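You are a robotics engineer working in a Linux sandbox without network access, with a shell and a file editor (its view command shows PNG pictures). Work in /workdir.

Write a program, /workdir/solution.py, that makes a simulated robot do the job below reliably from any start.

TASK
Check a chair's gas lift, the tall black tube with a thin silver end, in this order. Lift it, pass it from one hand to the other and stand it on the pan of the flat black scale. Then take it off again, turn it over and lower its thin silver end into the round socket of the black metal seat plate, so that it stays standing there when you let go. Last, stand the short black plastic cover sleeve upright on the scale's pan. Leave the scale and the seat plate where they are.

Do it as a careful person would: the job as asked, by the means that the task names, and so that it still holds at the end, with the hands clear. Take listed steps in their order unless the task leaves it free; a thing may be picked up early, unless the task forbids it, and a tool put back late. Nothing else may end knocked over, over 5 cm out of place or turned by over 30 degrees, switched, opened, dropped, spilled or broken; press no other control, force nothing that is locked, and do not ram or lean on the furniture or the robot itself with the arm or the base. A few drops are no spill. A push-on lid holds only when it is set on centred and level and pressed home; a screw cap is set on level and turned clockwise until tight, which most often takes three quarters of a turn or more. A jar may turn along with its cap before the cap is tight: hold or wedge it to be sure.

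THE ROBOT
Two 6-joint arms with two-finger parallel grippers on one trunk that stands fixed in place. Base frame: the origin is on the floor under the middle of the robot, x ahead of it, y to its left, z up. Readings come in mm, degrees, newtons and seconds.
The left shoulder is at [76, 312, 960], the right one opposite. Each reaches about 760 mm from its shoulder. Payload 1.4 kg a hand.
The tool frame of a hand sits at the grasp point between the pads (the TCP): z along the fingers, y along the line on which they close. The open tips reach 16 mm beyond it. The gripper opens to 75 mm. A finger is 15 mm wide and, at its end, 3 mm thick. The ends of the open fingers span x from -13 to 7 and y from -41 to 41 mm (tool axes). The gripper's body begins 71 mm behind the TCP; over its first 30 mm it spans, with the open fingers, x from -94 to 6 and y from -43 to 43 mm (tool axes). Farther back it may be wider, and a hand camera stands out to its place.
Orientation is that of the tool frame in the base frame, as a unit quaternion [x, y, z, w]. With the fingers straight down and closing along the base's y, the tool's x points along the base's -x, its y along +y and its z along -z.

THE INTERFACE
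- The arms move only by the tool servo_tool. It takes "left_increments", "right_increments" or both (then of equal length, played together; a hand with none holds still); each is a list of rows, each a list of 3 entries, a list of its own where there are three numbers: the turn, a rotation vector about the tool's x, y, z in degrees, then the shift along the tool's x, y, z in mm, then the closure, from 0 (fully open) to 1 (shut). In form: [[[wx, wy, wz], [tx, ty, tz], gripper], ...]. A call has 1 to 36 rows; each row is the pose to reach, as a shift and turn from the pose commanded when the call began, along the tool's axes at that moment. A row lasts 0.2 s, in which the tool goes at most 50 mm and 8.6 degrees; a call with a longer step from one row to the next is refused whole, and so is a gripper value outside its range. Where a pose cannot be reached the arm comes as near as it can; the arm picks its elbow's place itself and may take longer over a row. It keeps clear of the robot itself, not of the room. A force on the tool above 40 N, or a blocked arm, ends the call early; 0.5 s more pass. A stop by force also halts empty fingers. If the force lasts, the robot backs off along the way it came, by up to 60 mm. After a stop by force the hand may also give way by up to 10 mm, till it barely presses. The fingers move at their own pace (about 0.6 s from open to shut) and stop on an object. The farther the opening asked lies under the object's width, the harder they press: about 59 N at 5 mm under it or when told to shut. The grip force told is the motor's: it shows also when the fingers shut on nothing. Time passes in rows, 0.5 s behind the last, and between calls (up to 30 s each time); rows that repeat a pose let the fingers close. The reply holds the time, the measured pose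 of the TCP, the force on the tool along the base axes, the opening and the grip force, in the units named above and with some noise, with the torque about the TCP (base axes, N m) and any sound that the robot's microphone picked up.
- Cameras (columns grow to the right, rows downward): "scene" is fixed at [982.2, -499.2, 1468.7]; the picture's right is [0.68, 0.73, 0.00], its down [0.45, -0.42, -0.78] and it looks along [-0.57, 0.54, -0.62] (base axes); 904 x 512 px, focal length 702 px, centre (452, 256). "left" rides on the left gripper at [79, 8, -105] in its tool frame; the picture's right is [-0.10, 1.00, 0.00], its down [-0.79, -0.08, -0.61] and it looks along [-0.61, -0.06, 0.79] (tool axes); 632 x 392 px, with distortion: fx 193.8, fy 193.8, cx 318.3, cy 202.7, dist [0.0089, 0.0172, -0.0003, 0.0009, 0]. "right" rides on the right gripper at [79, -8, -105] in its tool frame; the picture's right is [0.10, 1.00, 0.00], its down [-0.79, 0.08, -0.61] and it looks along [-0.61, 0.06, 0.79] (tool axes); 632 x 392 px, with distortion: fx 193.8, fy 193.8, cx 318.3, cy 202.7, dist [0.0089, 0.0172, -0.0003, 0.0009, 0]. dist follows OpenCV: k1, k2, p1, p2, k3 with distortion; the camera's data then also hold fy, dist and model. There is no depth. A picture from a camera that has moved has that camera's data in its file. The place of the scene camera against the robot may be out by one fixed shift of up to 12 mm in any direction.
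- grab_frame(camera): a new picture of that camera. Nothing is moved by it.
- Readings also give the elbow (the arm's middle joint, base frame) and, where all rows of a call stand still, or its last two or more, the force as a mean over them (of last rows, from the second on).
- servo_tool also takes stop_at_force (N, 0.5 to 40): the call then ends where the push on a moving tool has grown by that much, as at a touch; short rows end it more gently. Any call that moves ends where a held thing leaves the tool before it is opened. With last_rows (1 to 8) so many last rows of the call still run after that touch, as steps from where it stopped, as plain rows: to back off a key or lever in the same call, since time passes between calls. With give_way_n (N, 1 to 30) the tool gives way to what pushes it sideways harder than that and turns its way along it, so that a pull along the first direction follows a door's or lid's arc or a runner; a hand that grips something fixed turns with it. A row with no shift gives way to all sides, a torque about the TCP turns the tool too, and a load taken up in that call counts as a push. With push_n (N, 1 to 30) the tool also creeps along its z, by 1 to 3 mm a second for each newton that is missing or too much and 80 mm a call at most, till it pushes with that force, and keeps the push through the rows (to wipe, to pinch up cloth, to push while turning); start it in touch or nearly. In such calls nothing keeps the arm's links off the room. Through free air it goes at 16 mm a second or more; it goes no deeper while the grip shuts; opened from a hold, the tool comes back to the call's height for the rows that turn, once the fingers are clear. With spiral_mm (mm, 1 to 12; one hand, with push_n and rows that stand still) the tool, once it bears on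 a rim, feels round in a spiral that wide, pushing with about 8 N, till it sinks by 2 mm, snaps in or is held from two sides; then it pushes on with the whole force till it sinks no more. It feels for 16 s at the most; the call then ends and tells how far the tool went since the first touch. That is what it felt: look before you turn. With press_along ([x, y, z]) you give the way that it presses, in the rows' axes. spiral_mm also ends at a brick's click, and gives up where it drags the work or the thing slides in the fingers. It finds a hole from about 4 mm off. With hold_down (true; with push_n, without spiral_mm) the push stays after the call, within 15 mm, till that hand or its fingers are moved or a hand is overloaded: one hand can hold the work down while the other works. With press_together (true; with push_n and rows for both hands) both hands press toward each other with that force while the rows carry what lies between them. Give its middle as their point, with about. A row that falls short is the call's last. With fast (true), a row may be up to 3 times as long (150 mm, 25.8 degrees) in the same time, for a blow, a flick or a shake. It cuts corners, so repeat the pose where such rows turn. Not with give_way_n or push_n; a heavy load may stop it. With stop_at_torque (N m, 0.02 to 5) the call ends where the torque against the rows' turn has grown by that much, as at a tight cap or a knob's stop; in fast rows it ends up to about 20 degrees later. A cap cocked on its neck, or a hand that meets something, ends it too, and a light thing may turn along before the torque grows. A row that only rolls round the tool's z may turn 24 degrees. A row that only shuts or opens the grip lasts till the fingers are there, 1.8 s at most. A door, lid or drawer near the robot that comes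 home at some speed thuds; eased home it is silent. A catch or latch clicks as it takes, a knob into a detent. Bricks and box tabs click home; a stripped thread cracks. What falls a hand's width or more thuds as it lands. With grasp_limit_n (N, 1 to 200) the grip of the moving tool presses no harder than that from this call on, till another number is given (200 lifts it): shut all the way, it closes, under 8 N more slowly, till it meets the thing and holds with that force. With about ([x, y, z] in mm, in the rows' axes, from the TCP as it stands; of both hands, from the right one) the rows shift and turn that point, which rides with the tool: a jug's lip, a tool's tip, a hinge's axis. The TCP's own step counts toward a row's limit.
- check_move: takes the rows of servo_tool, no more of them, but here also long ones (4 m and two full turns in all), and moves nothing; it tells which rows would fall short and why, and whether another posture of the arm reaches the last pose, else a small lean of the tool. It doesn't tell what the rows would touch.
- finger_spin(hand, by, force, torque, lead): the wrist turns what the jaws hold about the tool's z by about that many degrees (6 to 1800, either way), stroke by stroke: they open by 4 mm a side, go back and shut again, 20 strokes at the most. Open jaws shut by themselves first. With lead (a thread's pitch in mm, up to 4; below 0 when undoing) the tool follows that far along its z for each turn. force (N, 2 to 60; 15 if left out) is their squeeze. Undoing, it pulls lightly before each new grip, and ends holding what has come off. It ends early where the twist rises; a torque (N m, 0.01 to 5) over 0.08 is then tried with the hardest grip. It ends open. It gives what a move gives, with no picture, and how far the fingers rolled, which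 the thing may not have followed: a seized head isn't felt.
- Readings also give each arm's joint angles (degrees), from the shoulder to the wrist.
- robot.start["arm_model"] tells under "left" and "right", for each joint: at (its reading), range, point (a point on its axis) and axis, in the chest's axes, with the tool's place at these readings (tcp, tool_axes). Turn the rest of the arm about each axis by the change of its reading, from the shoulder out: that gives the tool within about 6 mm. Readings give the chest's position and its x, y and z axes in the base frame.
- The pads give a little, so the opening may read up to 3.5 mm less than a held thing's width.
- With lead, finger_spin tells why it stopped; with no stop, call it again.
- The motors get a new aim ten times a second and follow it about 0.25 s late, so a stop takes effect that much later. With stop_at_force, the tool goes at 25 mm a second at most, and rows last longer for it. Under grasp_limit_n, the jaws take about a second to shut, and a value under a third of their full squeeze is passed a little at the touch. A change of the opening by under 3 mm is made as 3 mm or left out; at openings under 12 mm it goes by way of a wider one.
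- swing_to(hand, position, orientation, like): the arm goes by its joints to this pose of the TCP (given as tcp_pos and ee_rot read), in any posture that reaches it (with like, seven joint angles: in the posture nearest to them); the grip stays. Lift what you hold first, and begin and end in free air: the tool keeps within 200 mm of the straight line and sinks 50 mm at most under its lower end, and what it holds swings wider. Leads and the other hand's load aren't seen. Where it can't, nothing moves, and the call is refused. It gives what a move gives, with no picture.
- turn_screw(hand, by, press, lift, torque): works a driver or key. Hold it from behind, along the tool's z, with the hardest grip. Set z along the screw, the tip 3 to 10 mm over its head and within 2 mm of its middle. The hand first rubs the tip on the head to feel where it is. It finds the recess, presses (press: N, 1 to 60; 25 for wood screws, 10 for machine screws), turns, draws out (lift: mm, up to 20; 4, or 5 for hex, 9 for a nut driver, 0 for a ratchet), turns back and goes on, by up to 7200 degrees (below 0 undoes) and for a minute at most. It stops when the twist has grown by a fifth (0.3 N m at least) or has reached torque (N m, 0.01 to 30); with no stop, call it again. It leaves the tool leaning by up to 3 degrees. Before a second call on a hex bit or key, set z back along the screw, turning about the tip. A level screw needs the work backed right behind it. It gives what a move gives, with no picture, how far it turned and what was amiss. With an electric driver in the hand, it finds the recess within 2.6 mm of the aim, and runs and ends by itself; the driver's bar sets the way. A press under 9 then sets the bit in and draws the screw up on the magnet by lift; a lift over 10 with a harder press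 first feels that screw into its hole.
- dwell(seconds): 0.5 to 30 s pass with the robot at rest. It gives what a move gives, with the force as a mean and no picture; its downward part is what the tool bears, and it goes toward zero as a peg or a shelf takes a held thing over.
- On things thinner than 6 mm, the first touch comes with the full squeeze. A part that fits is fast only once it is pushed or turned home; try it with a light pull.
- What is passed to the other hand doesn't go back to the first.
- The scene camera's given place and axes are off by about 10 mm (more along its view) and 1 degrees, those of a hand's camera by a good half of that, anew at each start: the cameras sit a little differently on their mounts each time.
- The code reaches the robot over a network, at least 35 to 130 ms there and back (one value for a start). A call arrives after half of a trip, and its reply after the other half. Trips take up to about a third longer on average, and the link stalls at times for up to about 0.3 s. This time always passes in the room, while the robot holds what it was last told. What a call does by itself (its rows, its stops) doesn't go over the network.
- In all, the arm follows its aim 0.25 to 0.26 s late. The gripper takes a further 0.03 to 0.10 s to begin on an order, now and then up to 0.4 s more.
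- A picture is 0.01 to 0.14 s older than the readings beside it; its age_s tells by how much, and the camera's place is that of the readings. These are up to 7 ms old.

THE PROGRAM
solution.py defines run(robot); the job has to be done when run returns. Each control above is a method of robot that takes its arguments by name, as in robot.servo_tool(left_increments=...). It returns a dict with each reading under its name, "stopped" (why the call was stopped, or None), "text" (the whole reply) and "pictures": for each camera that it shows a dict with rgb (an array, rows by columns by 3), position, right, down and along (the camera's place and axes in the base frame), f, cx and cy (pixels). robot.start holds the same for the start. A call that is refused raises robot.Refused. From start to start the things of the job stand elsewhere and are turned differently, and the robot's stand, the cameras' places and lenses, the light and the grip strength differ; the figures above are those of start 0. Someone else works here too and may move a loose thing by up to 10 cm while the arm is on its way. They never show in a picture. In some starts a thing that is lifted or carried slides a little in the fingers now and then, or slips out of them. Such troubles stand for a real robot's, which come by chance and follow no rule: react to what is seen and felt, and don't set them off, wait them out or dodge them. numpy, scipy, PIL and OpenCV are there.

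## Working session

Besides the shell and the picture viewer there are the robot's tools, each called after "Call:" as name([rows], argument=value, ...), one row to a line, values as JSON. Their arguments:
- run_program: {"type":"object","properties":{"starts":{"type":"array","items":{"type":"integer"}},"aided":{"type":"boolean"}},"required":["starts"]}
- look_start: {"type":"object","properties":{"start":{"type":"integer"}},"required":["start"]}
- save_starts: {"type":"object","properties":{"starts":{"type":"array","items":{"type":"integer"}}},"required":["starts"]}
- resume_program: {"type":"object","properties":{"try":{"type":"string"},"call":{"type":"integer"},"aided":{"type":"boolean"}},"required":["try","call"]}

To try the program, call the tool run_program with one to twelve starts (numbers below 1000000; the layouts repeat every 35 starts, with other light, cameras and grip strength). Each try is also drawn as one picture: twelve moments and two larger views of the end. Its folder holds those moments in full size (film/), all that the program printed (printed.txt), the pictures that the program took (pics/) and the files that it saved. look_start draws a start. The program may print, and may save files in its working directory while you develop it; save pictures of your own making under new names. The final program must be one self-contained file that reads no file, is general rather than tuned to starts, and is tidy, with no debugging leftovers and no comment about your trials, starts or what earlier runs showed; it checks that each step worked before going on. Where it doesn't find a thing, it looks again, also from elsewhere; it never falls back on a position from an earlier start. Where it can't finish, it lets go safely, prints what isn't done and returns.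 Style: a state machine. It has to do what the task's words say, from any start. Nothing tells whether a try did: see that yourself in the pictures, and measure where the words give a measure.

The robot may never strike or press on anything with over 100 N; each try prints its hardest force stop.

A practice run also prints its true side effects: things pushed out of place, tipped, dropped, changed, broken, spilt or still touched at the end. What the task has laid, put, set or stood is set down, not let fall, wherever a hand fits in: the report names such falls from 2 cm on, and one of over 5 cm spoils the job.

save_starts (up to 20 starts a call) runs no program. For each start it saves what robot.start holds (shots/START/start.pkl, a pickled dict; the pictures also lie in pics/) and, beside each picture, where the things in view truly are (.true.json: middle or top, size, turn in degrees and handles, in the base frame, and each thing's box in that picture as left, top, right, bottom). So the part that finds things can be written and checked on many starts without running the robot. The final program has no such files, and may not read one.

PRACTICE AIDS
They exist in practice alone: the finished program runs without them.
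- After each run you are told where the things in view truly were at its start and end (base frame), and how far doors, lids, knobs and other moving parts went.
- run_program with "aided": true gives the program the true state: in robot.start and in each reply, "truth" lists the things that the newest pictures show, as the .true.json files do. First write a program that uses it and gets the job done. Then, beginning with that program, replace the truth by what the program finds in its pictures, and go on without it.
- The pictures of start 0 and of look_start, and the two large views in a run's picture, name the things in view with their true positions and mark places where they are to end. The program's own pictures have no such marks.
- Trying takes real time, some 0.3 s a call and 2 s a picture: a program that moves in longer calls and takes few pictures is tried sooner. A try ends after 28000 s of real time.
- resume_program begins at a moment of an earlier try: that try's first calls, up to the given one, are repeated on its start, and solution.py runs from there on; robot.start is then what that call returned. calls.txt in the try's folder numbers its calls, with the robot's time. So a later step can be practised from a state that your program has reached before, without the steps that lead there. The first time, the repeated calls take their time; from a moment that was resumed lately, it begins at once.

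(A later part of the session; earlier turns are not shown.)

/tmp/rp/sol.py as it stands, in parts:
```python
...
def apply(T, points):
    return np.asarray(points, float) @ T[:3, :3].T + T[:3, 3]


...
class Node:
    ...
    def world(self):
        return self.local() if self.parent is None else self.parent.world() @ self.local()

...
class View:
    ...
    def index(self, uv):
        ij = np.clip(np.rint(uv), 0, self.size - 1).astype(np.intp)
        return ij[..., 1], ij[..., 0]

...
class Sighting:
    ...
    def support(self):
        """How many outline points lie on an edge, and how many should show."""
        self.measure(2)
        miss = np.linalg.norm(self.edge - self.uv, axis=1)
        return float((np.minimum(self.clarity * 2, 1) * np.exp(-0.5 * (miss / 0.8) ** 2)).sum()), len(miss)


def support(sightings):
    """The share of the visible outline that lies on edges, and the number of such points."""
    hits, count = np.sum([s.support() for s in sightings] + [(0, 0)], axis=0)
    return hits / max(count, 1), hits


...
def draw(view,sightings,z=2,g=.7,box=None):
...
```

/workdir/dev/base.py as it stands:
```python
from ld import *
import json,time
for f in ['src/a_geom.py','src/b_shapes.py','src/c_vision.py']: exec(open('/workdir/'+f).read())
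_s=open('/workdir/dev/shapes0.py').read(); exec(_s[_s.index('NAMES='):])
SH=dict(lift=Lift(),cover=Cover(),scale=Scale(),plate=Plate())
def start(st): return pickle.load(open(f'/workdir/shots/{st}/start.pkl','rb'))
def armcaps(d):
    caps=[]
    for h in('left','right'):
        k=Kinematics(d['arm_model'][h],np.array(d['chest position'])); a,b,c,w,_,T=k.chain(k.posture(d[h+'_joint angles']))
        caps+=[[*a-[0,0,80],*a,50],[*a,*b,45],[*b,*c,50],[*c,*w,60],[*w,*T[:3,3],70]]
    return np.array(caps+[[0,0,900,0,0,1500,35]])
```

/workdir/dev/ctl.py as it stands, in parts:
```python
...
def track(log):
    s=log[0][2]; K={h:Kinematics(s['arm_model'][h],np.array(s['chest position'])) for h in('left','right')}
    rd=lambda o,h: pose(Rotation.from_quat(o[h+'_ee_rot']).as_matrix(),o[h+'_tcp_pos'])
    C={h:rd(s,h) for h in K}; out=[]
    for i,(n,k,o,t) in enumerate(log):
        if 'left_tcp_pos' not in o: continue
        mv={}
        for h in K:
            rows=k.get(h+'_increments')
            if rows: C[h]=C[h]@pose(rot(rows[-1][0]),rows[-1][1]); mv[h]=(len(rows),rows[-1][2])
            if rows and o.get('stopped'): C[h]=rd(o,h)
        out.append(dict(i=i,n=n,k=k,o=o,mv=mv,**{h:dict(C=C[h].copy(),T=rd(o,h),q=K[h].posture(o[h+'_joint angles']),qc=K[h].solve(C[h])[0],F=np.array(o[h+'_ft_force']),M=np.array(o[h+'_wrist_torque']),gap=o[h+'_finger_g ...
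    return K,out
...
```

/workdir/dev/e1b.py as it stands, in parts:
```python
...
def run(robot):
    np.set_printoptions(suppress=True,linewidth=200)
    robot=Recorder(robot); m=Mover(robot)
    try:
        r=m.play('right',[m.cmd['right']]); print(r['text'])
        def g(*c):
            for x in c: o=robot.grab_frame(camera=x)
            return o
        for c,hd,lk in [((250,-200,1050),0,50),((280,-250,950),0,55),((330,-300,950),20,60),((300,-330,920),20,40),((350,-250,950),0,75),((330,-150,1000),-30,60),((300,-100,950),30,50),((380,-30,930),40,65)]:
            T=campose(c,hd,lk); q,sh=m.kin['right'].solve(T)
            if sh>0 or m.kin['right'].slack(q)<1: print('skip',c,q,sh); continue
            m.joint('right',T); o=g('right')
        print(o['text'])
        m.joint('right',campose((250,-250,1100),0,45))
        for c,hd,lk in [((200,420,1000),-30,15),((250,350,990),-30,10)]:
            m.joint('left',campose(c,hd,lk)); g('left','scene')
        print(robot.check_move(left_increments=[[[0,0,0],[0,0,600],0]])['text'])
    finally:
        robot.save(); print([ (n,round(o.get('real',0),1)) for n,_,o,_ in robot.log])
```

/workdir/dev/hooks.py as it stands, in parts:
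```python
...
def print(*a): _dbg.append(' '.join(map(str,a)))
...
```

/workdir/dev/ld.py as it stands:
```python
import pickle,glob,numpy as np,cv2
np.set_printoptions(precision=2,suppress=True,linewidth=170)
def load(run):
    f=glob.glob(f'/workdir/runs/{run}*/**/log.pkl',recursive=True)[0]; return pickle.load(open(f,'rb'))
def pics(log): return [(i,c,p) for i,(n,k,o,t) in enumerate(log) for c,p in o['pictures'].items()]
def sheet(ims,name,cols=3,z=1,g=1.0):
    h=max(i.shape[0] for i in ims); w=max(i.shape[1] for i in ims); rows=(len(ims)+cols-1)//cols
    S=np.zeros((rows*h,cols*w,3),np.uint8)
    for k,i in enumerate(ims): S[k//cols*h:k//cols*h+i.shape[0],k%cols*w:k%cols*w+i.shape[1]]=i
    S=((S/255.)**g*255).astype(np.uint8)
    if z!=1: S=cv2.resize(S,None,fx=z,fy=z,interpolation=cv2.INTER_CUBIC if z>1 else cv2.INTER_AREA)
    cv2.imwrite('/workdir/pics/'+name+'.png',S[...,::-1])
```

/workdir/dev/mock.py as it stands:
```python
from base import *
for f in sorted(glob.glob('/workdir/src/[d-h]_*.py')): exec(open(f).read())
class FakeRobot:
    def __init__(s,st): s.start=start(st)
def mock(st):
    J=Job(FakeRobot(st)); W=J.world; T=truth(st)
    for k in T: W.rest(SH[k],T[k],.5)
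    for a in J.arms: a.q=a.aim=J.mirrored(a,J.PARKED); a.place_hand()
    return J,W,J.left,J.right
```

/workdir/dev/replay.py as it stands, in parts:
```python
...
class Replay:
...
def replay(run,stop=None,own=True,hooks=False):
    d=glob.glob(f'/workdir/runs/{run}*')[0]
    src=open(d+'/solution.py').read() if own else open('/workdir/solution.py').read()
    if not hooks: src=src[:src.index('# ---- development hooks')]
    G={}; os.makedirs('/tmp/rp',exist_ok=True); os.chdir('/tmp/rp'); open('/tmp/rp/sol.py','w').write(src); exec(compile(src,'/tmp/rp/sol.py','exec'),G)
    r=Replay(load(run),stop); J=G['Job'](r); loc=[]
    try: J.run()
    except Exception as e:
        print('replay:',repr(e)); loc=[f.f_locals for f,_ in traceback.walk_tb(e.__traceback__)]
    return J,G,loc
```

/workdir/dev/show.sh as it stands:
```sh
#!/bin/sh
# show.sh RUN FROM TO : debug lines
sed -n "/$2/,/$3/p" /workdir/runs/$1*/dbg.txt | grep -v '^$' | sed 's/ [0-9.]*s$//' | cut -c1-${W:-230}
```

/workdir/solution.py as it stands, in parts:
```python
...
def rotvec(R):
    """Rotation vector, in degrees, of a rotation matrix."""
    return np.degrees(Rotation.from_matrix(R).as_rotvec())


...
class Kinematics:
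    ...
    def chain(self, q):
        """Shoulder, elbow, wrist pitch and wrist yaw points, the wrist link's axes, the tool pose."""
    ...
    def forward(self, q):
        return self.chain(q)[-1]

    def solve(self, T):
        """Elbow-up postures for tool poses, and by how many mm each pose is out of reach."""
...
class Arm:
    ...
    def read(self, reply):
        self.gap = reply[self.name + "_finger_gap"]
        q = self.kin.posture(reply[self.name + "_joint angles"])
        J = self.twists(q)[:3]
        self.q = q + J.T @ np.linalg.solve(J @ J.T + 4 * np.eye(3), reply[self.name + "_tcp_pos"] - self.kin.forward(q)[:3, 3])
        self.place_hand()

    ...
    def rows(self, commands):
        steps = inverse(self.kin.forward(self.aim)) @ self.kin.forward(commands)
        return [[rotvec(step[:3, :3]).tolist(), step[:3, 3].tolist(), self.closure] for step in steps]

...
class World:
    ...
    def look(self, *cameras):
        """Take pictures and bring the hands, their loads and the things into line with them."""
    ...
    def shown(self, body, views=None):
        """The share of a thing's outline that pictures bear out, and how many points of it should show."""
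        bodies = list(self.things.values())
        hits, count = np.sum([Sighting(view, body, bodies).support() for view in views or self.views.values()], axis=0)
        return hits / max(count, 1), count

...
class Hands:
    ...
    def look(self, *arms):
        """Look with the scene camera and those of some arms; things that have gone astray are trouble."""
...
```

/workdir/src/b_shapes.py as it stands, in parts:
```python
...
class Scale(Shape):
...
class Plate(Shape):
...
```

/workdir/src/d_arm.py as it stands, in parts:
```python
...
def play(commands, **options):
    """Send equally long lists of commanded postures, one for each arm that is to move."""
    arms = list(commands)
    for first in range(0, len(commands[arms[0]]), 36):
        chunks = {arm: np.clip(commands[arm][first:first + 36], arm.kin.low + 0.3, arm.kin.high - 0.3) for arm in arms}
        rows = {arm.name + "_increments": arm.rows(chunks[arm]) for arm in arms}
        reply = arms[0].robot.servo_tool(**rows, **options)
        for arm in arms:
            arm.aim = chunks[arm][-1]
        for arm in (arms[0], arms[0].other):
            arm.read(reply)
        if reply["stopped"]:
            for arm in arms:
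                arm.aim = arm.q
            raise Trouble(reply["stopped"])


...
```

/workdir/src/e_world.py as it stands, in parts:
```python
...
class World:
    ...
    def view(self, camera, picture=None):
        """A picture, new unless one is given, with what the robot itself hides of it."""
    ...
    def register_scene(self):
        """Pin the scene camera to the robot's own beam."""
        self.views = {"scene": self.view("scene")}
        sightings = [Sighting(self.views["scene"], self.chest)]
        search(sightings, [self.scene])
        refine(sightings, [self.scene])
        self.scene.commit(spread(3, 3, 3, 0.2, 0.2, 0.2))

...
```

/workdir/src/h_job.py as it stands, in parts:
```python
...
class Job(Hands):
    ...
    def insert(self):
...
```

```bash
cd /workdir; dev/show.sh 009_start3 'STATE pick' 'Traceback' | sed 's/ co:[^ ]*//; s/ sc:[^ ]*//'; python3 - <<'E'
import sys; sys.path.insert(0,'dev')
from ld import *
log=load('009_start3')
for i in range(17,len(log)):
    n,k,o,_=log[i]
    if n=='servo_tool': print(i,len(k['left_increments']),o['t'],o['left_tcp_pos'],o['left_finger_gap'],o['left_gripper_force'],o['text'][:o['text'].index('t: ')], [l for l in o['text'].splitlines() if 'sound' in l or 'micro' in l])
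print(log[-1][1]['left_increments'])
E
echo; dev/show.sh 009_start6 'STATE fetch' 'Traceback' | sed 's/ ga:[^ ]*//; s/ se:[^ ]*//; s/| [^|]*|//' | grep -v 'find gas'
```

```text
STATE pick_up 8 t 10.1
  hold left 14.3 [6.1 0.0 234.9]
  9 go left [-11.7 -40.0 49.1 31.0 2.1 -1.8] [-0.3 0.0 -0.7][-0.1 -0.2 -0.1]
  L11 sl se:89(399)/91(158) ga:92(129)/77(96) | [359.8 244.8 860.0] tilt 0.0 err [-0.2 -0.2 0.0] 0
  12 line left [1.2 -0.4 1.6][0.1 0.5 0.0]
  L14 sl se:89(400)/91(190) ga:92(127)/78(112) | [359.8 244.9 860.0] tilt 0.0 err [-0.2 -0.1 0.0] 0
  15 line left [-1.3 1.1 0.3][-0.0 -0.2 0.0]
  L17 sl se:89(400)/91(184) ga:92(127)/88(100) | [359.7 245.0 860.0] tilt 0.0 err [-0.3 0.0 0.0] 0
  18 grip left 1.0 27.2
  Traceback (most recent call last):
18 4 21.1 [368.0, 245.7, 946.1] 27.2 53.5  []
19 6 22.8 [369.0, 245.3, 948.2] 27.2 54.2  []
20 9 25.0 [396.7, 241.1, 1064.0] 0.0 37.0  []
[[[0.007331931473758065, -0.25149765915711975, 0.011444028902416178], [-4.108541664335007, 0.05768184357265227, -1.9672732223080516], 1.0], [[0.030980308830701665, -0.8054484919463928, 0.041468163737506156], [-11.943961418882282, 0.13935051879587945, -6.441997891225554], 1.0], [[0.0891366058913747, -1.243440973574892, 0.08921460596072033], [-24.0198978768874, 0.24476173680017155, -13.525472818821953], 1.0], [[0.09169266070800496, -1.2460331931736561, 0.09081839235397049], [-35.849749378351135, 0.43930057307778725, -21.32582361222788], 1.0], [[0.09800783782116777, -1.0096003259092279, 0.08723405909045637], [-47.78297294580511, 0.643931720093633, -28.895020261139848], 1.0], [[0.10397090214127322, -0.7863379495703816, 0.08384920350945739], [-59.80769137184393, 0.85285482442481, -36.3287621568673], 1.0], [[0.1096223277817254, -0.574732659398438, 0.08064091151539518], [-71.85823020259772, 1.0629207186534586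, -43.72914011331059], 1.0], [[0.1132346568836715, -0.43947130736966866, 0.07859003624357906], [-79.92641500460923, 1.2045917164831508, -48.611016993886466], 1.0], [[0.115046378083001, -0.37163092795807817, 0.07756139383755188], [-83.93419717224424, 1.2741603624227196, -51.09322743044504], 1.0]]

STATE fetch_cover 163 t 234.7
  164 go right [-25.0 -5.0 5.0 80.0 -0.0 -0.0] [-2.0 -0.1 4.3][-0.4 0.8 0.1]
  165 go left [25.0 -5.0 5.0 80.0 0.0 0.0] [3.1 0.2 1.0][-0.2 0.6 -0.4]
  hold left -13.5 [-9.3 0.0 61.6]
  hold right -inf None
  166 go left [-19.5 66.1 -18.6 -24.2 0.4 -0.9] [-1.6 -1.4 -0.4][0.2 0.1 0.2]
  L168 sl sc:97(124)/0(0) co:99(87)/86(127) | [431.1 -276.6 891.0] tilt 180.0 err [0.1 -0.6 1.0] 180 tip [0.0 -0.2 31.0]
  169 shake left [6.0 0.2 0.9][-0.0 0.4 0.0]
  170 shake left [1.9 -0.4 -0.1][-0.0 0.3 0.0]
  171 line left [-5.9 -1.2 -0.4][-0.0 -0.5 -0.0]
  L173 sl sc:95(134)/0(0) co:99(77)/83(145) | [431.0 -276.5 891.0] tilt 180.0 err [-0.0 -0.5 1.0] 180 tip [-0.1 -0.1 31.0]
  174 shake left [2.1 0.3 0.5][0.0 0.2 0.0]
  175 shake left [-0.2 0.4 0.8][-0.1 -0.3 0.0]
  176 line left [10.5 0.4 -1.0][-0.2 1.5 0.1]
  L178 sl sc:97(137)/0(0) co:88(72)/77(148) | [430.9 -276.5 891.0] tilt 180.0 err [-0.1 -0.5 1.0] 180 tip [-0.1 -0.0 31.0]
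  179 shake left [-18.0 -0.1 -1.4][0.2 -1.9 0.0]
  180 shake left [-17.4 1.1 -0.9][-0.3 -2.0 0.2]
  181 grip left 1.0 65.0
  183 line left [10.9 0.5 1.1][-0.0 1.3 0.0]
  L185 sl sc:97(138)/0(0) co:89(62)/2(139)  [759.1 53.2 770.6] tilt 1.8 err [4.1 0.2 4.6] 2 s 81.7 dip 19.1 dep -4.3
  186 go left [-22.8 33.4 35.3 -40.3 -28.4 11.0] [10.3 -2.9 -2.2][0.1 1.4 -0.9]
  L188 sl sc:93(113)/97(145) co:14(69)/9(137)  [469.2 47.8 777.7] tilt 5.8 err [-18.8 21.8 -44.3] 22 s 81.9 dip 18
  189 line left [1.7 0.1 -0.4][0.0 0.2 -0.3]
  L191 sl sc:93(108)/97(109) co:16(59)/12(138)  [491.6 40.2 776.8] tilt 0.1 err [-15.4 20.2 -46.2] 27 s 81.6 dip 19
  192 shake left [1.4 -1.1 0.1][0.3 0.1 -0.2]
  193 line left [-0.4 0.0 -0.1][-0.3 -0.2 0.1]
  195 shake left [3.9 0.0 -2.0][-0.1 0.7 -0.4]
  196 shake left [5.8 -1.2 -1.6][-0.2 1.1 -0.5]
  197 shake left [4.5 -0.5 -1.6][-0.0 0.9 -0.3]
  L199 sl sc:87(121)/86(186) co:5(55)/7(137)  [483.2 46.5 751.1] tilt 2.7 err [-16.8 20.5 -43.9] 24 s 80.7 dip 19.0
  200 grip left 0.0 74.9
  201 line left [1.2 -0.1 -1.2][-0.2 0.1 -0.0]
  find cover sleeve 0.42 [514.0 9.8 733.0][0.0 0.0 1.0]
  find cover sleeve 0.67 [513.1 10.3 733.0][0.0 0.0 1.0]
  L203 sl sc:96(135)/96(163) co:54(75)/79(106) | [430.9 -276.4 891.0] tilt 180.0 err [-0.1 -0.4 1.0] 180 tip [-0.0 -0.0 31.0]
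  Traceback (most recent call last):
```

```bash
cd /workdir/dev; python3 ctl2.py 009_start6 left 165 190; cat > t4.py <<'E'
from ctl import *
np.set_printoptions(precision=1,suppress=True,linewidth=220,formatter={'float':lambda x:f'{x:5.1f}'})
import os
# unloaded moves with large c-q
for d in sorted(glob.glob('/workdir/runs/00[789]*')):
    run=os.path.basename(d); log=load(run); K,out=track(log)
    for r in out:
        for h in r['mv']:
            a=r[h]; e=a['qc']-a['q']
            if a['gap']>70 and np.abs(e).max()>1.5: print(run,r['i'],h,r['mv'][h][0],a['q'],e,(a['C'][:3,3]-a['T'][:3,3]))
E
python3 t4.py
```

```text
165 31 [ 25.0  -5.1   5.6  80.2   0.2  -0.4] c [ 25.1  -5.6   5.8  80.6   0.6  -0.5] c-q [  0.1  -0.5   0.2   0.4   0.4  -0.1]
166 27 [-19.6  65.9 -18.7 -23.8   0.4  -0.7] c [-19.8  66.8 -19.1 -24.6   0.5  -0.8] c-q [ -0.2   0.9  -0.4  -0.8   0.1  -0.1]
169 13 [-19.8  66.6 -18.6 -24.3   0.0  -0.0] c [-19.7  66.3 -18.6 -24.3   0.2   0.1] c-q [  0.1  -0.3  -0.0  -0.0   0.2   0.1]
170 13 [-19.8  66.1 -18.6 -23.9   0.1  -0.0] c [-19.8  65.9 -18.7 -24.1   0.2   0.0] c-q [  0.0  -0.2  -0.1  -0.2   0.1   0.0]
171  5 [-19.7  76.3 -37.9 -15.5   0.0  -0.0] c [-19.6  77.0 -38.2 -15.3  -0.0   0.1] c-q [  0.1   0.7  -0.3   0.2  -0.0   0.1]
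174 13 [-19.4  77.3 -38.4 -15.7  -0.3   0.2] c [-19.4  77.0 -38.1 -16.0  -0.2   0.2] c-q [  0.0  -0.3   0.3  -0.3   0.1   0.0]
175 13 [-19.5  77.2 -38.3 -16.2  -0.1   0.2] c [-19.4  76.8 -37.9 -16.1  -0.1   0.2] c-q [  0.1  -0.4   0.4   0.1   0.0  -0.0]
176  5 [-19.4  93.9 -69.9   0.5  -0.1   0.2] c [-19.3  95.3 -72.9   1.3  -0.3   0.2] c-q [  0.1   1.4  -3.0   0.8  -0.2   0.0]
179 13 [-19.4  95.0 -71.6   2.6  -0.8   0.3] c [-19.3  96.0 -71.5   3.3  -0.6   0.2] c-q [  0.1   1.0   0.1   0.7   0.2  -0.1]
180 13 [-19.4  95.3 -72.0   2.6  -0.3   0.5] c [-19.4  96.6 -71.5   3.7  -0.5   0.2] c-q [  0.0   1.3   0.5   1.1  -0.2  -0.3]
181  4 [-19.3  95.4 -73.3   3.8  -0.4   0.5] c [-19.4  96.6 -71.5   3.7  -0.5   0.2] c-q [ -0.1   1.2   1.8  -0.1  -0.1  -0.3]
182  6 [-19.3  95.2 -73.2   4.5  -0.4   0.4] c [-19.3  96.0 -73.4   3.8  -0.4   0.3] c-q [  0.0   0.8  -0.2  -0.7  -0.0  -0.1]
183  5 [-19.2  89.9 -68.9   6.9  -0.4   0.4] c [-19.2  88.6 -67.5   6.2  -0.4   0.2] c-q [ -0.0  -1.3   1.4  -0.7   0.0  -0.2]
186 17 [-22.8  33.8  36.2 -39.9 -28.2  10.8] c [-22.9  32.8  36.5 -41.2 -28.8  11.1] c-q [ -0.1  -1.0   0.3  -1.3  -0.6   0.3]
189  5 [-22.8  38.3  35.1 -49.2 -27.1   9.9] c [-22.8  38.6  34.7 -50.6 -27.0   9.9] c-q [ -0.0   0.3  -0.4  -1.4   0.1  -0.0]
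007_start5 50 left 4 [-36.1  12.0  -3.6  27.6  -3.2   3.8] [ -0.8  -0.2  -0.2  -0.1  -1.6  -0.5] [ -6.8  -9.1   3.4]
008_start5 166 left 5 [-23.0  62.7 -18.3  -3.7  -1.1   0.6] [ -0.0   1.4  -1.8   1.5  -0.3   0.2] [  0.2  -0.7  -6.4]
009_start13 48 left 21 [  2.9  52.6 -29.9  25.1 -58.0  46.7] [  0.0   1.6  -1.5   0.3  -0.4   0.1] [  3.1   0.0  -6.6]
009_start15 46 left 4 [-30.7  31.4 -28.8  34.8 -15.2  14.8] [ -0.7   0.2  -0.6   0.8  -1.9  -0.1] [ -8.2  -9.3   0.2]
009_start15 121 left 26 [-14.9  46.5 -47.6  36.4 -31.3  20.8] [ -1.5   2.8  -3.2  -1.2  -1.4   0.8] [  3.8 -21.4  -2.6]
009_start27 44 left 4 [-32.6   5.6   4.8  28.2  -4.5   9.1] [ -1.4  -0.3  -0.1   0.4  -2.6  -0.9] [-12.5 -15.1   2.0]
009_start6 176 left 5 [-19.4  93.9 -69.9   0.5  -0.1   0.2] [  0.1   1.4  -3.0   0.8  -0.2   0.0] [  3.1  -0.5   4.4]
```

```bash
cd /workdir/dev; cat > t5.py <<'E'
from mock import *
for st in range(35):
    J,W,L,R=mock(st); c=W.things[Cover].world()[:3,3]; s=apply(W.things[Plate].world(),Plate.SOCKET); l=W.things[Lift].world()[:3,3]; p=apply(W.things[Scale].world(),Scale.PAN)
    d=lambda a,p:int(np.linalg.norm(p[:2]-a.kin.foot[:2]))
    if min(d(L,c),d(R,c))>660 or d(R,s)>560: print(st,'cover',c[:2].round(),d(L,c),d(R,c),'socket',d(R,s),'lift',d(L,l),'pan',d(L,p),d(R,p))
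k=L.kin; print(k.foot,R.kin.foot,k.out,k.upper,k.fore,k.crank,k.wrist,k.hand)
E
python3 t5.py; cd ..; dev/show.sh 009_start11 'STATE lay' 'Traceback' | sed 's/ co:[^ ]*//; s/ sc:[^ ]*//';  dev/show.sh 009_start27 'STATE weigh' 'Traceback' 
```

```text
0 cover [800. 103.] 765 842 socket 344 lift 377 pan 487 533
1 cover [678. -24.] 697 676 socket 452 lift 491 pan 592 495
2 cover [759. -28.] 772 749 socket 419 lift 315 pan 491 505
4 cover [693.  29.] 688 713 socket 399 lift 443 pan 530 519
6 cover [761.  47.] 745 782 socket 371 lift 385 pan 504 550
7 cover [ 760. -120.] 816 722 socket 461 lift 369 pan 565 445
9 cover [759. -15.] 766 754 socket 376 lift 488 pan 573 562
10 cover [696.  37.] 688 719 socket 380 lift 460 pan 566 555
11 cover [730. -67.] 763 709 socket 358 lift 360 pan 505 550
12 cover [727.  43.] 714 750 socket 468 lift 513 pan 566 607
13 cover [788. 121.] 749 840 socket 479 lift 411 pan 545 588
14 cover [725. -87.] 769 698 socket 415 lift 404 pan 558 448
15 cover [705. 258.] 646 852 socket 715 lift 388 pan 559 542
16 cover [720.  35.] 711 740 socket 422 lift 399 pan 501 547
17 cover [729.  -3.] 734 732 socket 327 lift 433 pan 538 527
19 cover [ 799. -155.] 867 753 socket 518 lift 495 pan 616 481
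20 cover [721.  30.] 714 739 socket 493 lift 445 pan 504 549
22 cover [745.  20.] 739 756 socket 441 lift 416 pan 525 473
23 cover [758.  -1.] 760 759 socket 536 lift 465 pan 556 522
24 cover [674. -26.] 695 672 socket 459 lift 469 pan 500 496
26 cover [734.  36.] 723 752 socket 329 lift 428 pan 501 495
30 cover [741.  50.] 725 765 socket 479 lift 381 pan 474 522
[ 59.9 300.  959.9] [  59.9 -300.   959.9] 20.01924053053341 263.9512132149153 252.237446769871 13.765825297055638 73.94266771421434 [ 43.95   0.   166.32]
STATE lay_down 85 t 102.4
  87 go right [-41.7 63.8 -34.3 62.8 17.4 76.8] [3.2 -2.9 -4.4][0.1 0.6 0.1]
  L89 sr se:93(375)/0(0) ga:96(98)/91(86) | [465.5 -565.3 782.0] tilt 90.7 err [-2.5 -0.3 -5.0] 90 s 128.1 dip 17.3 dep -3.6
  90 line right [-1.3 4.4 -0.2][-0.9 -0.3 -0.2]
  L92 sr se:93(375)/0(0) ga:88(91)/96(86) | [466.0 -564.5 748.0] tilt 89.1 err [-7.0 -0.5 -11.0] 89 s 127.7 dip 17.6 dep -3.8
  93 shake right [-2.1 -2.1 3.6][0.9 -0.4 0.0]
  94 line right [0.3 1.8 -2.5][-0.6 -0.3 -0.2]
  96 shake right [-1.1 0.2 0.8][-0.1 -0.1 0.0]
  L98 sr se:93(375)/0(0) ga:92(86)/96(87) | [460.2 -562.2 720.4] tilt 89.1 err [-10.8 -0.2 -19.6] 90 s 128.3 dip 16.8 dep -3.8
  99 grip right 0.0 74.5
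  100 line right [-0.1 1.0 0.2][-0.1 0.4 0.1]
  find gas lift 0.24 [655.7 -322.4 715.0][0.0 0.0 1.0]
  L102 sr se:93(374)/0(0) ga:8(129)/80(145) | [463.3 -559.7 740.8] tilt 89.6 err [-10.7 4.3 0.8] 90
STATE regrasp 102 t 133.0
  hold right 12.0 [-1.9 -0.0 111.4]
  103 go right [-14.3 60.6 -41.0 72.4 -15.3 -74.4] [-0.2 -0.4 -2.0][0.5 -0.1 0.3]
  find gas lift 0.23 [660.8 -348.2 715.0][0.0 0.0 1.0]
  find gas lift 0.13 [456.0 -545.9 715.0][0.0 0.0 1.0]
  L105 sr se:93(374)/81(80) ga:8(87)/41(187) | [462.8 -559.2 741.2] tilt 89.5 err [-11.2 4.8 1.2] 90
  Traceback (most recent call last):
STATE weigh 48 t 67.2
  49 go left [-5.6 55.6 -32.1 55.0 -45.4 73.8] [0.9 2.0 -4.1][-0.5 0.2 0.4]
  50 go right [46.0 20.1 40.3 -51.2 -7.8 6.7] [2.2 -2.4 -0.6][0.5 0.1 0.1]
  find cover sleeve 0.5 [594.3 -25.0 715.0][0.0 0.0 1.0]
  L53 srl se:90(401)/0(0)/59(80) sc:96(97)/0(0)/92(175) ga:85(80)/60(81)/71(70) co:97(71)/7(51)/87(85) | [436.9 36.6 920.3] tilt 0.9 err [-1.1 0.6 0.3] 1 s 131.8 dip 16.5 dep 4.5
  Traceback (most recent call last):
```

```bash
cd /workdir; python3 - <<'E'
import cv2,numpy as np
a=cv2.imread('runs/009_start27/v053.jpg'); b=cv2.imread('runs/009_start15/v126.jpg'); c=cv2.imread('runs/009_start6/v178.jpg')
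c=cv2.copyMakeBorder(c,0,0,0,a.shape[1]-c.shape[1],0)
cv2.imwrite('pics/t.png',cv2.resize(np.vstack([a,b,c]),None,fx=.8,fy=.8,interpolation=cv2.INTER_AREA))
E
dev/show.sh 009_start27 'STATE pass' 'STATE weigh' | sed 's/ se:[^ ]*//; s/ sc:[^ ]*//'
```

```text
STATE pass_over 24 t 34.0
  25 go left [-33.9 5.8 5.7 28.6 -7.5 7.4] [-1.5 -0.7 -5.3][0.3 0.1 -0.2]
  L27 sl ga:93(101)/76(96) co:99(68)/97(41) | [417.7 41.6 956.6] tilt 0.5 err [-0.3 0.6 0.6] 1 s 234.9 dip 39.9 dep 6.5
  28 go right [40.9 -5.0 55.8 -39.0 1.2 0.6] [-1.6 1.1 1.2][-0.1 0.3 0.0]
  L31 srl ga:89(95)/14(185)/71(95) co:99(68)/83(37)/97(43) | [418.0 41.0 957.3] tilt 0.5 err [0.0 -0.0 1.3] 1 s 234.8 dip 39.9 dep 6.5
  32 shake right [1.6 -2.6 -0.8][0.1 -0.3 0.1]
  33 line right [-1.0 1.1 -0.3][-0.2 -0.2 -0.2]
  find seat plate 0.36 [411.9 -393.7 715.0][0.0 0.0 1.0]
  L36 srl ga:95(90)/9(173)/65(92) co:99(69)/0(0)/98(36) | [421.2 44.0 957.5] tilt 1.5 err [-0.8 -0.0 0.5] 2 s 234.8 dip 39.9 dep 6.6
  37 line right [-1.4 3.0 0.8][-1.0 -0.1 -0.1]
  L40 srl ga:75(67)/5(150)/54(74) co:99(69)/0(0)/97(32) | [422.6 43.8 957.8] tilt 1.8 err [-0.4 0.8 0.8] 2 s 234.7 dip 40.1 dep 6.4
  41 shake right [-1.7 1.3 0.7][-0.1 -0.1 -0.0]
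  42 grip right 1.0 47.8
  44 grip left 0.0 74.5
  45 line left [0.5 -0.8 -0.6][-0.5 0.1 0.0]
  L48 srl ga:84(79)/37(82)/53(59) co:99(71)/0(0)/96(33) | [423.7 40.8 959.9] tilt 1.3 err [-1.3 2.8 0.9] 1 s 131.1 dip 16.1 dep 3.7
STATE weigh 48 t 67.2
```

View /workdir/pics/t.png

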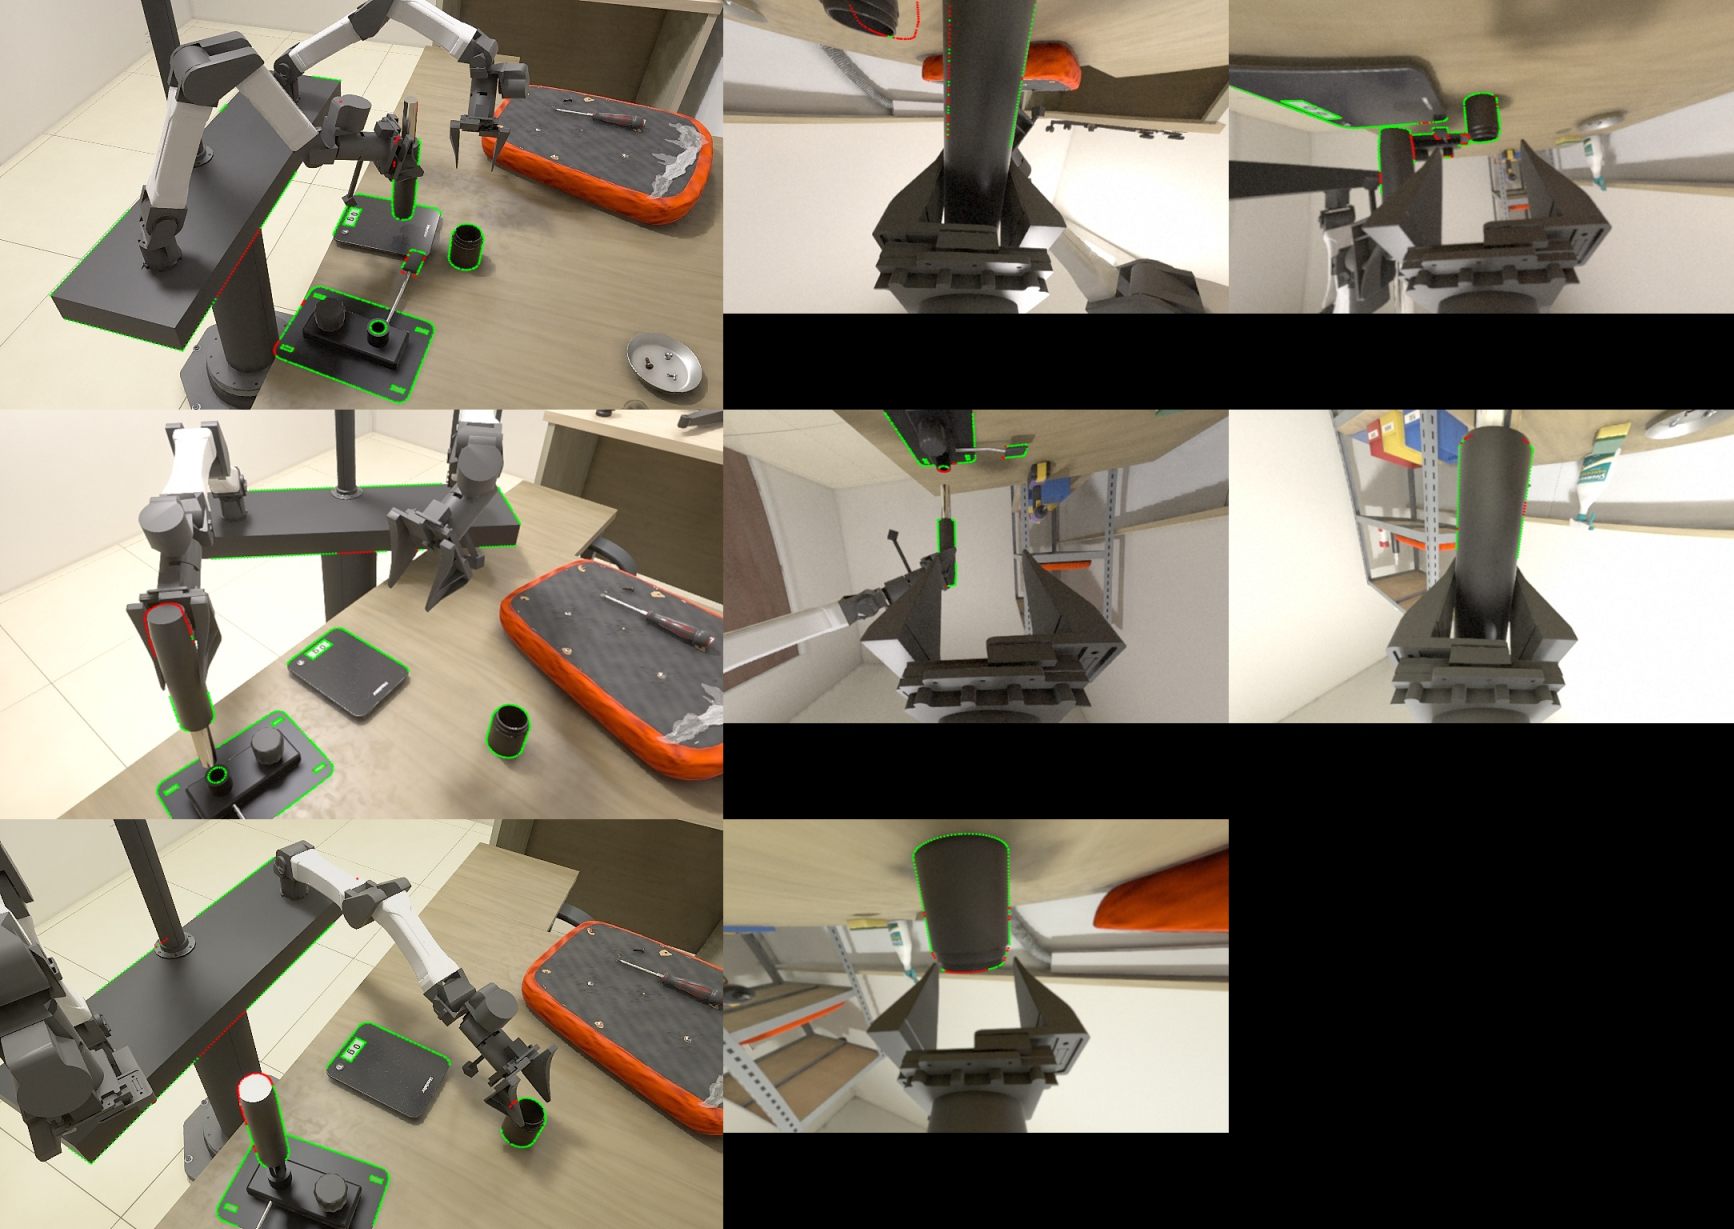

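```bash
cd /workdir/dev; cat > t6.py <<'E'
from replay import *
J,G,loc=replay('009_start27',stop=29)
W=J.world; R=J.right; r=J.robot; r.stop=32
import copy
print('err',R.error,'sd',np.sqrt(np.diag(R.doubt)))
print('hand sd',np.sqrt(np.diag(R.hand.root@R.hand.root.T)))
W.views={c:W.view(c) for c in('scene','right','left')}
bodies=list(W.things.values()); S=[G['Sighting'](W.views['right'],b,bodies) for b in bodies]
a=draw(W.views['right'],S,z=1)
for seed in range(6):
    R.hand.z[:]=np.random.default_rng(seed).normal(size=12)*(seed>0)
    G['search'](S,[R.hand]); G['refine'](S,[R.hand]); print(R.hand.root@R.hand.z,np.linalg.norm(R.hand.z),[np.round(s.support()) for s in S])
    if seed==0: b=draw(W.views['right'],S,z=1)
sheet([a,b],'t',2)
E
python3 t6.py; grep -m3 -A3 mount ../runs/009_start27/dbg.txt | cut -c1-150; grep 'right law' ../runs/00[89]*/dbg.txt | sed 's/law.*err//'
```

```text
replay: End('end at 29')
err [ 1.48  2.73 -1.86  3.73  1.52 -1.08 -2.64  0.61 -1.04  0.35  1.1  -0.09] sd [0.56 0.77 0.85 1.44 1.41 1.46 1.75 1.79 1.76 0.63 0.6  0.65]
hand sd [4.96 4.9  7.79 1.43 1.49 1.44]
[  9.06 -16.81  -9.98  -3.79  -1.35  -4.33] 4.13804967096783 [array([0., 0.]), array([0., 0.]), array([ 25., 181.]), array([31., 38.])]
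[  9.61 -15.92  -9.9   -3.82  -1.27  -4.29] 4.074574110593761 [array([0., 0.]), array([0., 0.]), array([ 24., 184.]), array([33., 43.])]
[-4.32  2.92 -0.6   0.43  0.64  1.2 ] 1.033459955180297 [array([0., 0.]), array([0., 0.]), array([ 11., 166.]), array([ 0., 10.])]
[  9.52 -13.9   -7.64  -2.78  -0.6   -4.11] 3.490665342978329 [array([0., 0.]), array([0., 0.]), array([ 22., 179.]), array([11., 34.])]
[ 20.7  -20.96  -7.39  -2.77  -0.52  -7.9 ] 6.081123419564658 [array([0., 0.]), array([0., 0.]), array([132., 158.]), array([ 4., 36.])]
[  8.89 -16.87  -9.88  -3.73  -1.33  -4.41] 4.14642474889071 [array([0., 0.]), array([0., 0.]), array([ 24., 183.]), array([31., 38.])]
  mount left 0.94 [-0.9 2.0 -4.3 -0.8 -0.0 0.5]
  mount right 0.84 [1.9 1.4 -2.9 0.1 -0.2 0.0]
  3 go right [-20.0 -5.0 -10.0 40.0 -0.0 -0.0] [-0.9 1.0 -0.9][-0.2 -0.3 -0.3]
  mount right 0.92 [1.9 1.5 -3.0 0.2 -0.2 0.0]
  5 go right [10.0 12.0 -5.0 84.0 -0.0 -0.0] [-0.1 0.3 0.9][0.1 0.3 0.6]
  L7 sr se:88(397)/95(239) sc:72(107)/83(94) ga:97(90)/91(127) co:99(68)/0(0) | [481.7 299.2 860.0] tilt 0.0 err [-0.3 1.2 0.0] 0 0.4s
  8 go right [-25.0 15.0 0.0 84.0 -0.0 -0.0] [1.5 -0.9 -0.4][0.3 0.1 -0.3]
../runs/009_start11/dbg.txt:right  [-0.4 2.9 1.4 -1.0 1.3 1.4 -5.3 1.0 1.1 -0.7 -0.2 -0.0]
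../runs/009_start13/dbg.txt:right  [-0.1 -0.7 0.9 -0.1 0.7 -2.1 -0.4 0.4 1.3 -0.1 0.5 -0.1]
../runs/009_start15/dbg.txt:right  [-0.1 -1.5 2.3 -0.3 0.3 -0.4 1.3 -0.7 -1.3 -0.3 -1.0 0.1]
../runs/009_start27/dbg.txt:right  [-1.1 3.5 -1.6 4.6 -3.9 -1.7 -2.3 2.5 -0.4 1.4 1.1 -0.2]
../runs/009_start3/dbg.txt:right  [-0.7 -0.2 0.3 -0.6 3.3 -2.8 0.4 -0.4 0.3 -0.3 -0.1 -0.1]
../runs/009_start6/dbg.txt:right  [1.5 3.0 -1.5 1.8 -1.5 -2.1 1.8 -2.0 5.9 -0.9 -0.0 0.2]
```

View /workdir/pics/t.png

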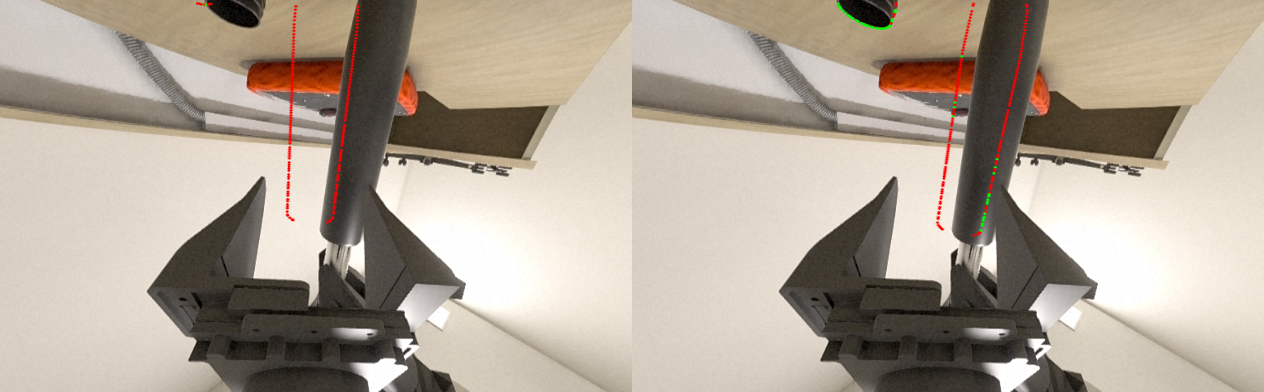

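```bash
cd /workdir/dev; cat > t7.py <<'E'
from replay import *
np.set_printoptions(precision=1,suppress=True,linewidth=220,formatter={'float':lambda x:f'{x:5.1f}'})
run=sys.argv[1]; d=glob.glob(f'/workdir/runs/{run}*')[0]
src=open(d+'/solution.py').read(); src=src[:src.index('# ---- development hooks')]
G={}; exec(src,G); W=G['World']; look=W.look; rows=[]
def lk(w,*c):
    look(w,*c)
    for n in c:
        a=w.arms[n]; hits=sum(np.prod(w.shown(b,[w.views[n]])) for b in w.things.values() if b is not a.load)
        sd=np.sqrt(np.diag(a.hand.root@a.hand.root.T))
        T=a.hand.world(); q=a.kin.solve(T)[0]
        D=T[:3,:3]@a.kin.forward(a.q)[:3,:3].T
        ch=a.kin.chain(a.q); e=np.linalg.solve(np.array([ch[4][:,1],ch[4][:,2],ch[5][:3,2]]).T,rotvec(D))
        rows.append((n,len(w.robot.log)-1,a.q.copy(),e,T[:3,3]-a.kin.forward(a.q)[:3,3],hits,sd[3:].max(),a.bearing))
W.look=lk
try: G['Job'](Replay(load(run))).run()
except Exception as e: pass
pickle.dump(rows,open(f'/tmp/rows_{run}.pk','wb'))
for n in sys.argv[2:]:
    last=None
    for r in rows:
        if r[0]==n and r[6]<.6 and (last is None or np.abs(r[2]-last).max()>12): print(n[0],r[1],r[2],'pitch/yaw/roll err',r[3],r[4],int(r[5]),round(r[6],1),r[7]); last=r[2]
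E
(python3 t7.py 009_start6 left right > /tmp/a.txt &  python3 t7.py 009_start13 left right > /tmp/b.txt; wait); cat /tmp/a.txt; echo; cat /tmp/b.txt
```

```text
l 13 [ -6.5 -19.6  39.4  20.5   0.2  -0.5] pitch/yaw/roll err [ -2.7   0.5  -0.3] [ -2.9   2.0   8.7] 310 0.1 0.0
l 20 [ -6.3  -2.1  36.5   8.3  -0.0  -0.1] pitch/yaw/roll err [ -2.6   0.4   0.0] [ -3.2  -0.2   9.1] 332 0.1 0.0
l 25 [ -6.3  -4.9  17.6  29.4  -0.0  -0.1] pitch/yaw/roll err [ -2.1   0.4   0.0] [ -4.2   0.3   7.3] 194 0.1 1.0
l 28 [-28.6  21.4 -13.4  34.9 -10.8   8.9] pitch/yaw/roll err [ -2.1   0.8  -0.1] [ -3.6  -1.2   5.4] 238 0.1 1.0
l 53 [-51.0  11.9  35.7  27.6  56.0 -69.7] pitch/yaw/roll err [ -3.9   1.0   0.8] [ -6.5  -3.6   5.9] 246 0.1 0.0
l 124 [-37.5  48.9 -40.9  37.7 -40.2  33.2] pitch/yaw/roll err [ -2.0   0.7   0.0] [ -2.2  -3.6   5.0] 177 0.1 0.0
l 188 [-22.8  33.7  36.2 -39.9 -28.2  10.8] pitch/yaw/roll err [ -2.5   0.7  -0.3] [ -3.0  -0.0   8.2] 290 0.1 1.0
l 203 [-17.4  29.0  50.7 -52.0 -30.5  12.4] pitch/yaw/roll err [ -2.7   0.3  -0.2] [ -4.1  -2.8   8.7] 382 0.0 0.0
r 7 [ 10.1  11.9  -4.9  83.8  -0.2   0.2] pitch/yaw/roll err [  2.7   0.5  -1.7] [ -0.1  -3.2  -2.0] 457 0.1 0.0
r 10 [-25.2  14.9   0.3  84.0  -0.1  -0.2] pitch/yaw/roll err [  2.3   0.7  -2.1] [  2.2   4.8   0.6] 422 0.1 0.0
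r 32 [ 32.6   8.1  42.2 -34.3  10.7  -1.3] pitch/yaw/roll err [  3.5   0.3  -1.9] [  5.8  -2.7 -18.1] 182 0.3 0.0
r 41 [ 36.4  21.0  28.3 -35.2   8.2  -0.3] pitch/yaw/roll err [  3.5   0.3  -2.1] [  7.7  -3.6 -18.9] 134 0.2 0.0
r 64 [ 38.1  34.9  28.5 -49.5   0.1   1.7] pitch/yaw/roll err [  3.4   0.6  -2.4] [  8.0  -4.8 -20.7] 87 0.2 0.0
r 69 [ 38.1  21.3  45.8 -53.3   0.0   1.7] pitch/yaw/roll err [  3.8   0.8  -2.2] [  7.2  -3.4 -18.0] 236 0.1 0.0
r 81 [ 37.9  35.3  28.1 -49.1   0.5   2.1] pitch/yaw/roll err [  3.6   0.8  -2.4] [  7.8  -3.7 -17.9] 206 0.1 0.0
r 86 [ 37.8  25.6  24.3 -35.5   0.6   1.9] pitch/yaw/roll err [  4.7   0.9  -1.9] [  5.9  -4.0 -22.7] 53 0.3 1.0
r 107 [-24.2  66.0 -43.9  64.6 -19.1 -66.0] pitch/yaw/roll err [  3.0   0.3  -1.4] [  1.5   2.4   0.2] 258 0.3 0.0
r 124 [  2.6 -24.9  58.3 -17.6   2.2   0.1] pitch/yaw/roll err [  4.4   0.7  -2.1] [  5.0  -1.0 -15.9] 81 0.2 1.0
r 128 [  2.3 -20.2  65.4 -31.1   2.9   0.3] pitch/yaw/roll err [  4.1   0.9  -2.2] [  5.8   0.2 -16.6] 78 0.1 1.0
r 153 [  1.9 -11.6  71.0 -46.4   3.7   0.6] pitch/yaw/roll err [  4.0   0.8  -2.1] [  6.3  -0.1 -17.8] 69 0.1 1.0
r 163 [  0.1 -40.5  79.6 -25.9   5.6   0.4] pitch/yaw/roll err [  3.4   0.9  -2.3] [  7.2   0.4 -13.7] 307 0.1 0.0

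l 13 [-18.2 -13.4  35.4  18.0   0.3  -0.1] pitch/yaw/roll err [  3.4  -0.4  -0.2] [  0.7   3.5 -14.2] 414 0.1 0.0
l 20 [-19.8  -1.7  33.9   4.6   1.7  -0.7] pitch/yaw/roll err [  3.4  -0.2  -0.3] [  1.9   5.8 -15.4] 336 0.1 0.0
l 25 [-20.0  -4.5  14.8  26.0   2.4  -0.6] pitch/yaw/roll err [  4.1  -0.4  -0.4] [  1.3   4.3 -18.3] 178 0.1 1.0
l 28 [-26.6  27.0 -25.4  35.9 -13.5  12.5] pitch/yaw/roll err [  4.2  -0.0  -0.3] [  2.0   6.5 -19.3] 121 0.1 1.0
l 52 [  2.9  52.8 -29.9  25.1 -58.0  46.6] pitch/yaw/roll err [  3.7  -0.5  -0.5] [  2.2  -1.8  -9.6] 331 0.1 0.0
l 123 [-20.3  38.1 -27.9  34.6 -50.3  42.6] pitch/yaw/roll err [  4.1   0.2   0.0] [  2.6   4.5 -12.6] 211 0.1 0.0
r 7 [ 10.0  11.7  -4.4  83.6   0.2  -0.1] pitch/yaw/roll err [ -0.9   0.7  -1.3] [  0.2  -1.2  -0.9] 344 0.1 0.0
r 10 [-25.3  15.2  -0.3  84.1  -0.3   0.1] pitch/yaw/roll err [ -1.1   1.4  -1.6] [  0.1  -0.6  -1.5] 358 0.1 0.0
r 32 [ 34.1  14.9  29.6 -25.9   4.3   0.6] pitch/yaw/roll err [  0.1   0.4  -2.2] [ -0.5  -2.8  -0.4] 193 0.2 0.0
r 40 [ 34.5  29.9  14.5 -27.2   4.3   0.7] pitch/yaw/roll err [  0.3   0.5  -2.4] [  0.1  -2.3  -0.2] 171 0.2 0.0
r 56 [ 35.3  39.1  18.0 -40.6   0.0   1.6] pitch/yaw/roll err [  1.1   0.7  -2.5] [ -2.0  -3.2  -4.4] 51 0.2 1.0
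r 68 [ 35.0  29.1  34.0 -46.1   1.0   1.5] pitch/yaw/roll err [  0.0   0.5  -2.3] [ -1.6  -1.1  -1.7] 216 0.1 0.0
r 80 [ 35.1  41.8  16.7 -40.9   1.3   1.7] pitch/yaw/roll err [  0.1   0.4  -2.3] [  0.1  -2.3  -1.4] 209 0.1 0.0
r 85 [ 34.8  33.0  12.8 -28.8   2.1   1.6] pitch/yaw/roll err [  1.0   0.9  -2.4] [ -3.4  -2.7  -5.5] 61 0.3 1.0
r 103 [-12.0  38.1   9.3  39.3 -18.2 -101.1] pitch/yaw/roll err [ -0.0   0.6  -1.2] [ -1.3  -0.5   2.9] 175 0.5 0.0
r 123 [ 18.4   4.3  34.1 -19.6   0.6   1.3] pitch/yaw/roll err [  0.8   0.6  -1.6] [ -2.8  -1.8  -1.9] 68 0.2 1.0
r 148 [ 18.7  11.1  40.3 -34.7   0.7   1.6] pitch/yaw/roll err [  0.6   0.6  -1.8] [ -2.4  -1.7  -0.7] 72 0.1 1.0
```

```bash
cd /workdir/dev; sed -i 's/r\[6\]<.6 and (last is None or np.abs(r\[2\]-last).max()>12)/(last is None or np.abs(r[2]-last).max()>12)/' t7.py; python3 t7.py 009_start27 right; grep ' L10 \| L7 ' ../runs/009_start27/dbg.txt | cut -c1-120; cd ..; python3 - <<'E'
import cv2,numpy as np
a=cv2.imread('runs/009_start27/v007.jpg'); b=cv2.imread('runs/009_start27/v010.jpg')
cv2.imwrite('pics/t.png',np.hstack([a[:392,904:],b[:392,904:]]))
E
python3 - <<'E'
import sys; sys.path.insert(0,'/workdir/dev')
from ld import *
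log=load('009_start27')
for i in (5,8,28,32,33): o=log[i][2]; print(i,o['right_joint angles'],o['right_tcp_pos'],o['right_elbow'])
E
```

```text
r 7 [ 10.0  12.3  -5.1  84.1  -0.1   0.6] pitch/yaw/roll err [  5.3   0.1  -2.1] [  0.1  -4.9  -1.2] 422 0.1 0.0
r 10 [-25.0  14.8   0.2  84.1  -0.3  -0.3] pitch/yaw/roll err [  5.7   0.9  -2.6] [  1.3  11.3   0.4] 425 0.1 0.0
r 31 [ 41.1  -4.9  55.1 -38.1   1.2   0.7] pitch/yaw/roll err [  7.3  -2.6  -3.8] [ -0.0  -4.6 -26.8] 56 0.4 0.0
r 40 [ 41.8  12.8  41.1 -44.6   6.7   2.8] pitch/yaw/roll err [  7.4  -2.6  -3.9] [  0.4  -4.4 -31.5] 7 0.7 0.0
r 53 [ 45.9  20.2  40.7 -51.5  -8.1   6.8] pitch/yaw/roll err [  7.7  -6.1  -1.7] [ 11.6 -16.2 -33.7] 3 0.4 1.0
  L7 sr se:88(397)/95(239) sc:72(107)/83(94) ga:97(90)/91(127) co:99(68)/0(0) | [481.7 299.2 860.0] tilt 0.0 err [-0.3 1
  L10 sr se:85(401)/89(236) sc:97(120)/91(140) ga:97(90)/0(0) co:98(68)/98(89) | [481.7 299.2 860.0] tilt 0.0 err [-0.3 
5 [10.0, 12.3, 0.0, 85.0, 84.1, 90.1, 0.6] [333.0, -251.6, 1007.5] [135.0, -286.9, 1217.9]
8 [-25.0, 14.8, 0.0, 90.2, 84.1, 90.3, -0.3] [293.5, -410.0, 979.7] [139.1, -337.0, 1215.0]
28 [41.1, -4.9, 0.0, 145.1, -38.1, 88.8, 0.7] [378.5, -17.1, 979.6] [58.0, -302.1, 1223.0]
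32 [40.6, -5.3, 0.0, 145.5, -40.2, 83.2, 2.6] [369.3, -6.2, 987.9] [56.9, -303.2, 1223.1]
33 [41.6, 4.2, 0.0, 138.2, -42.3, 84.0, 2.6] [394.1, 22.7, 981.0] [88.8, -274.0, 1222.8]
```

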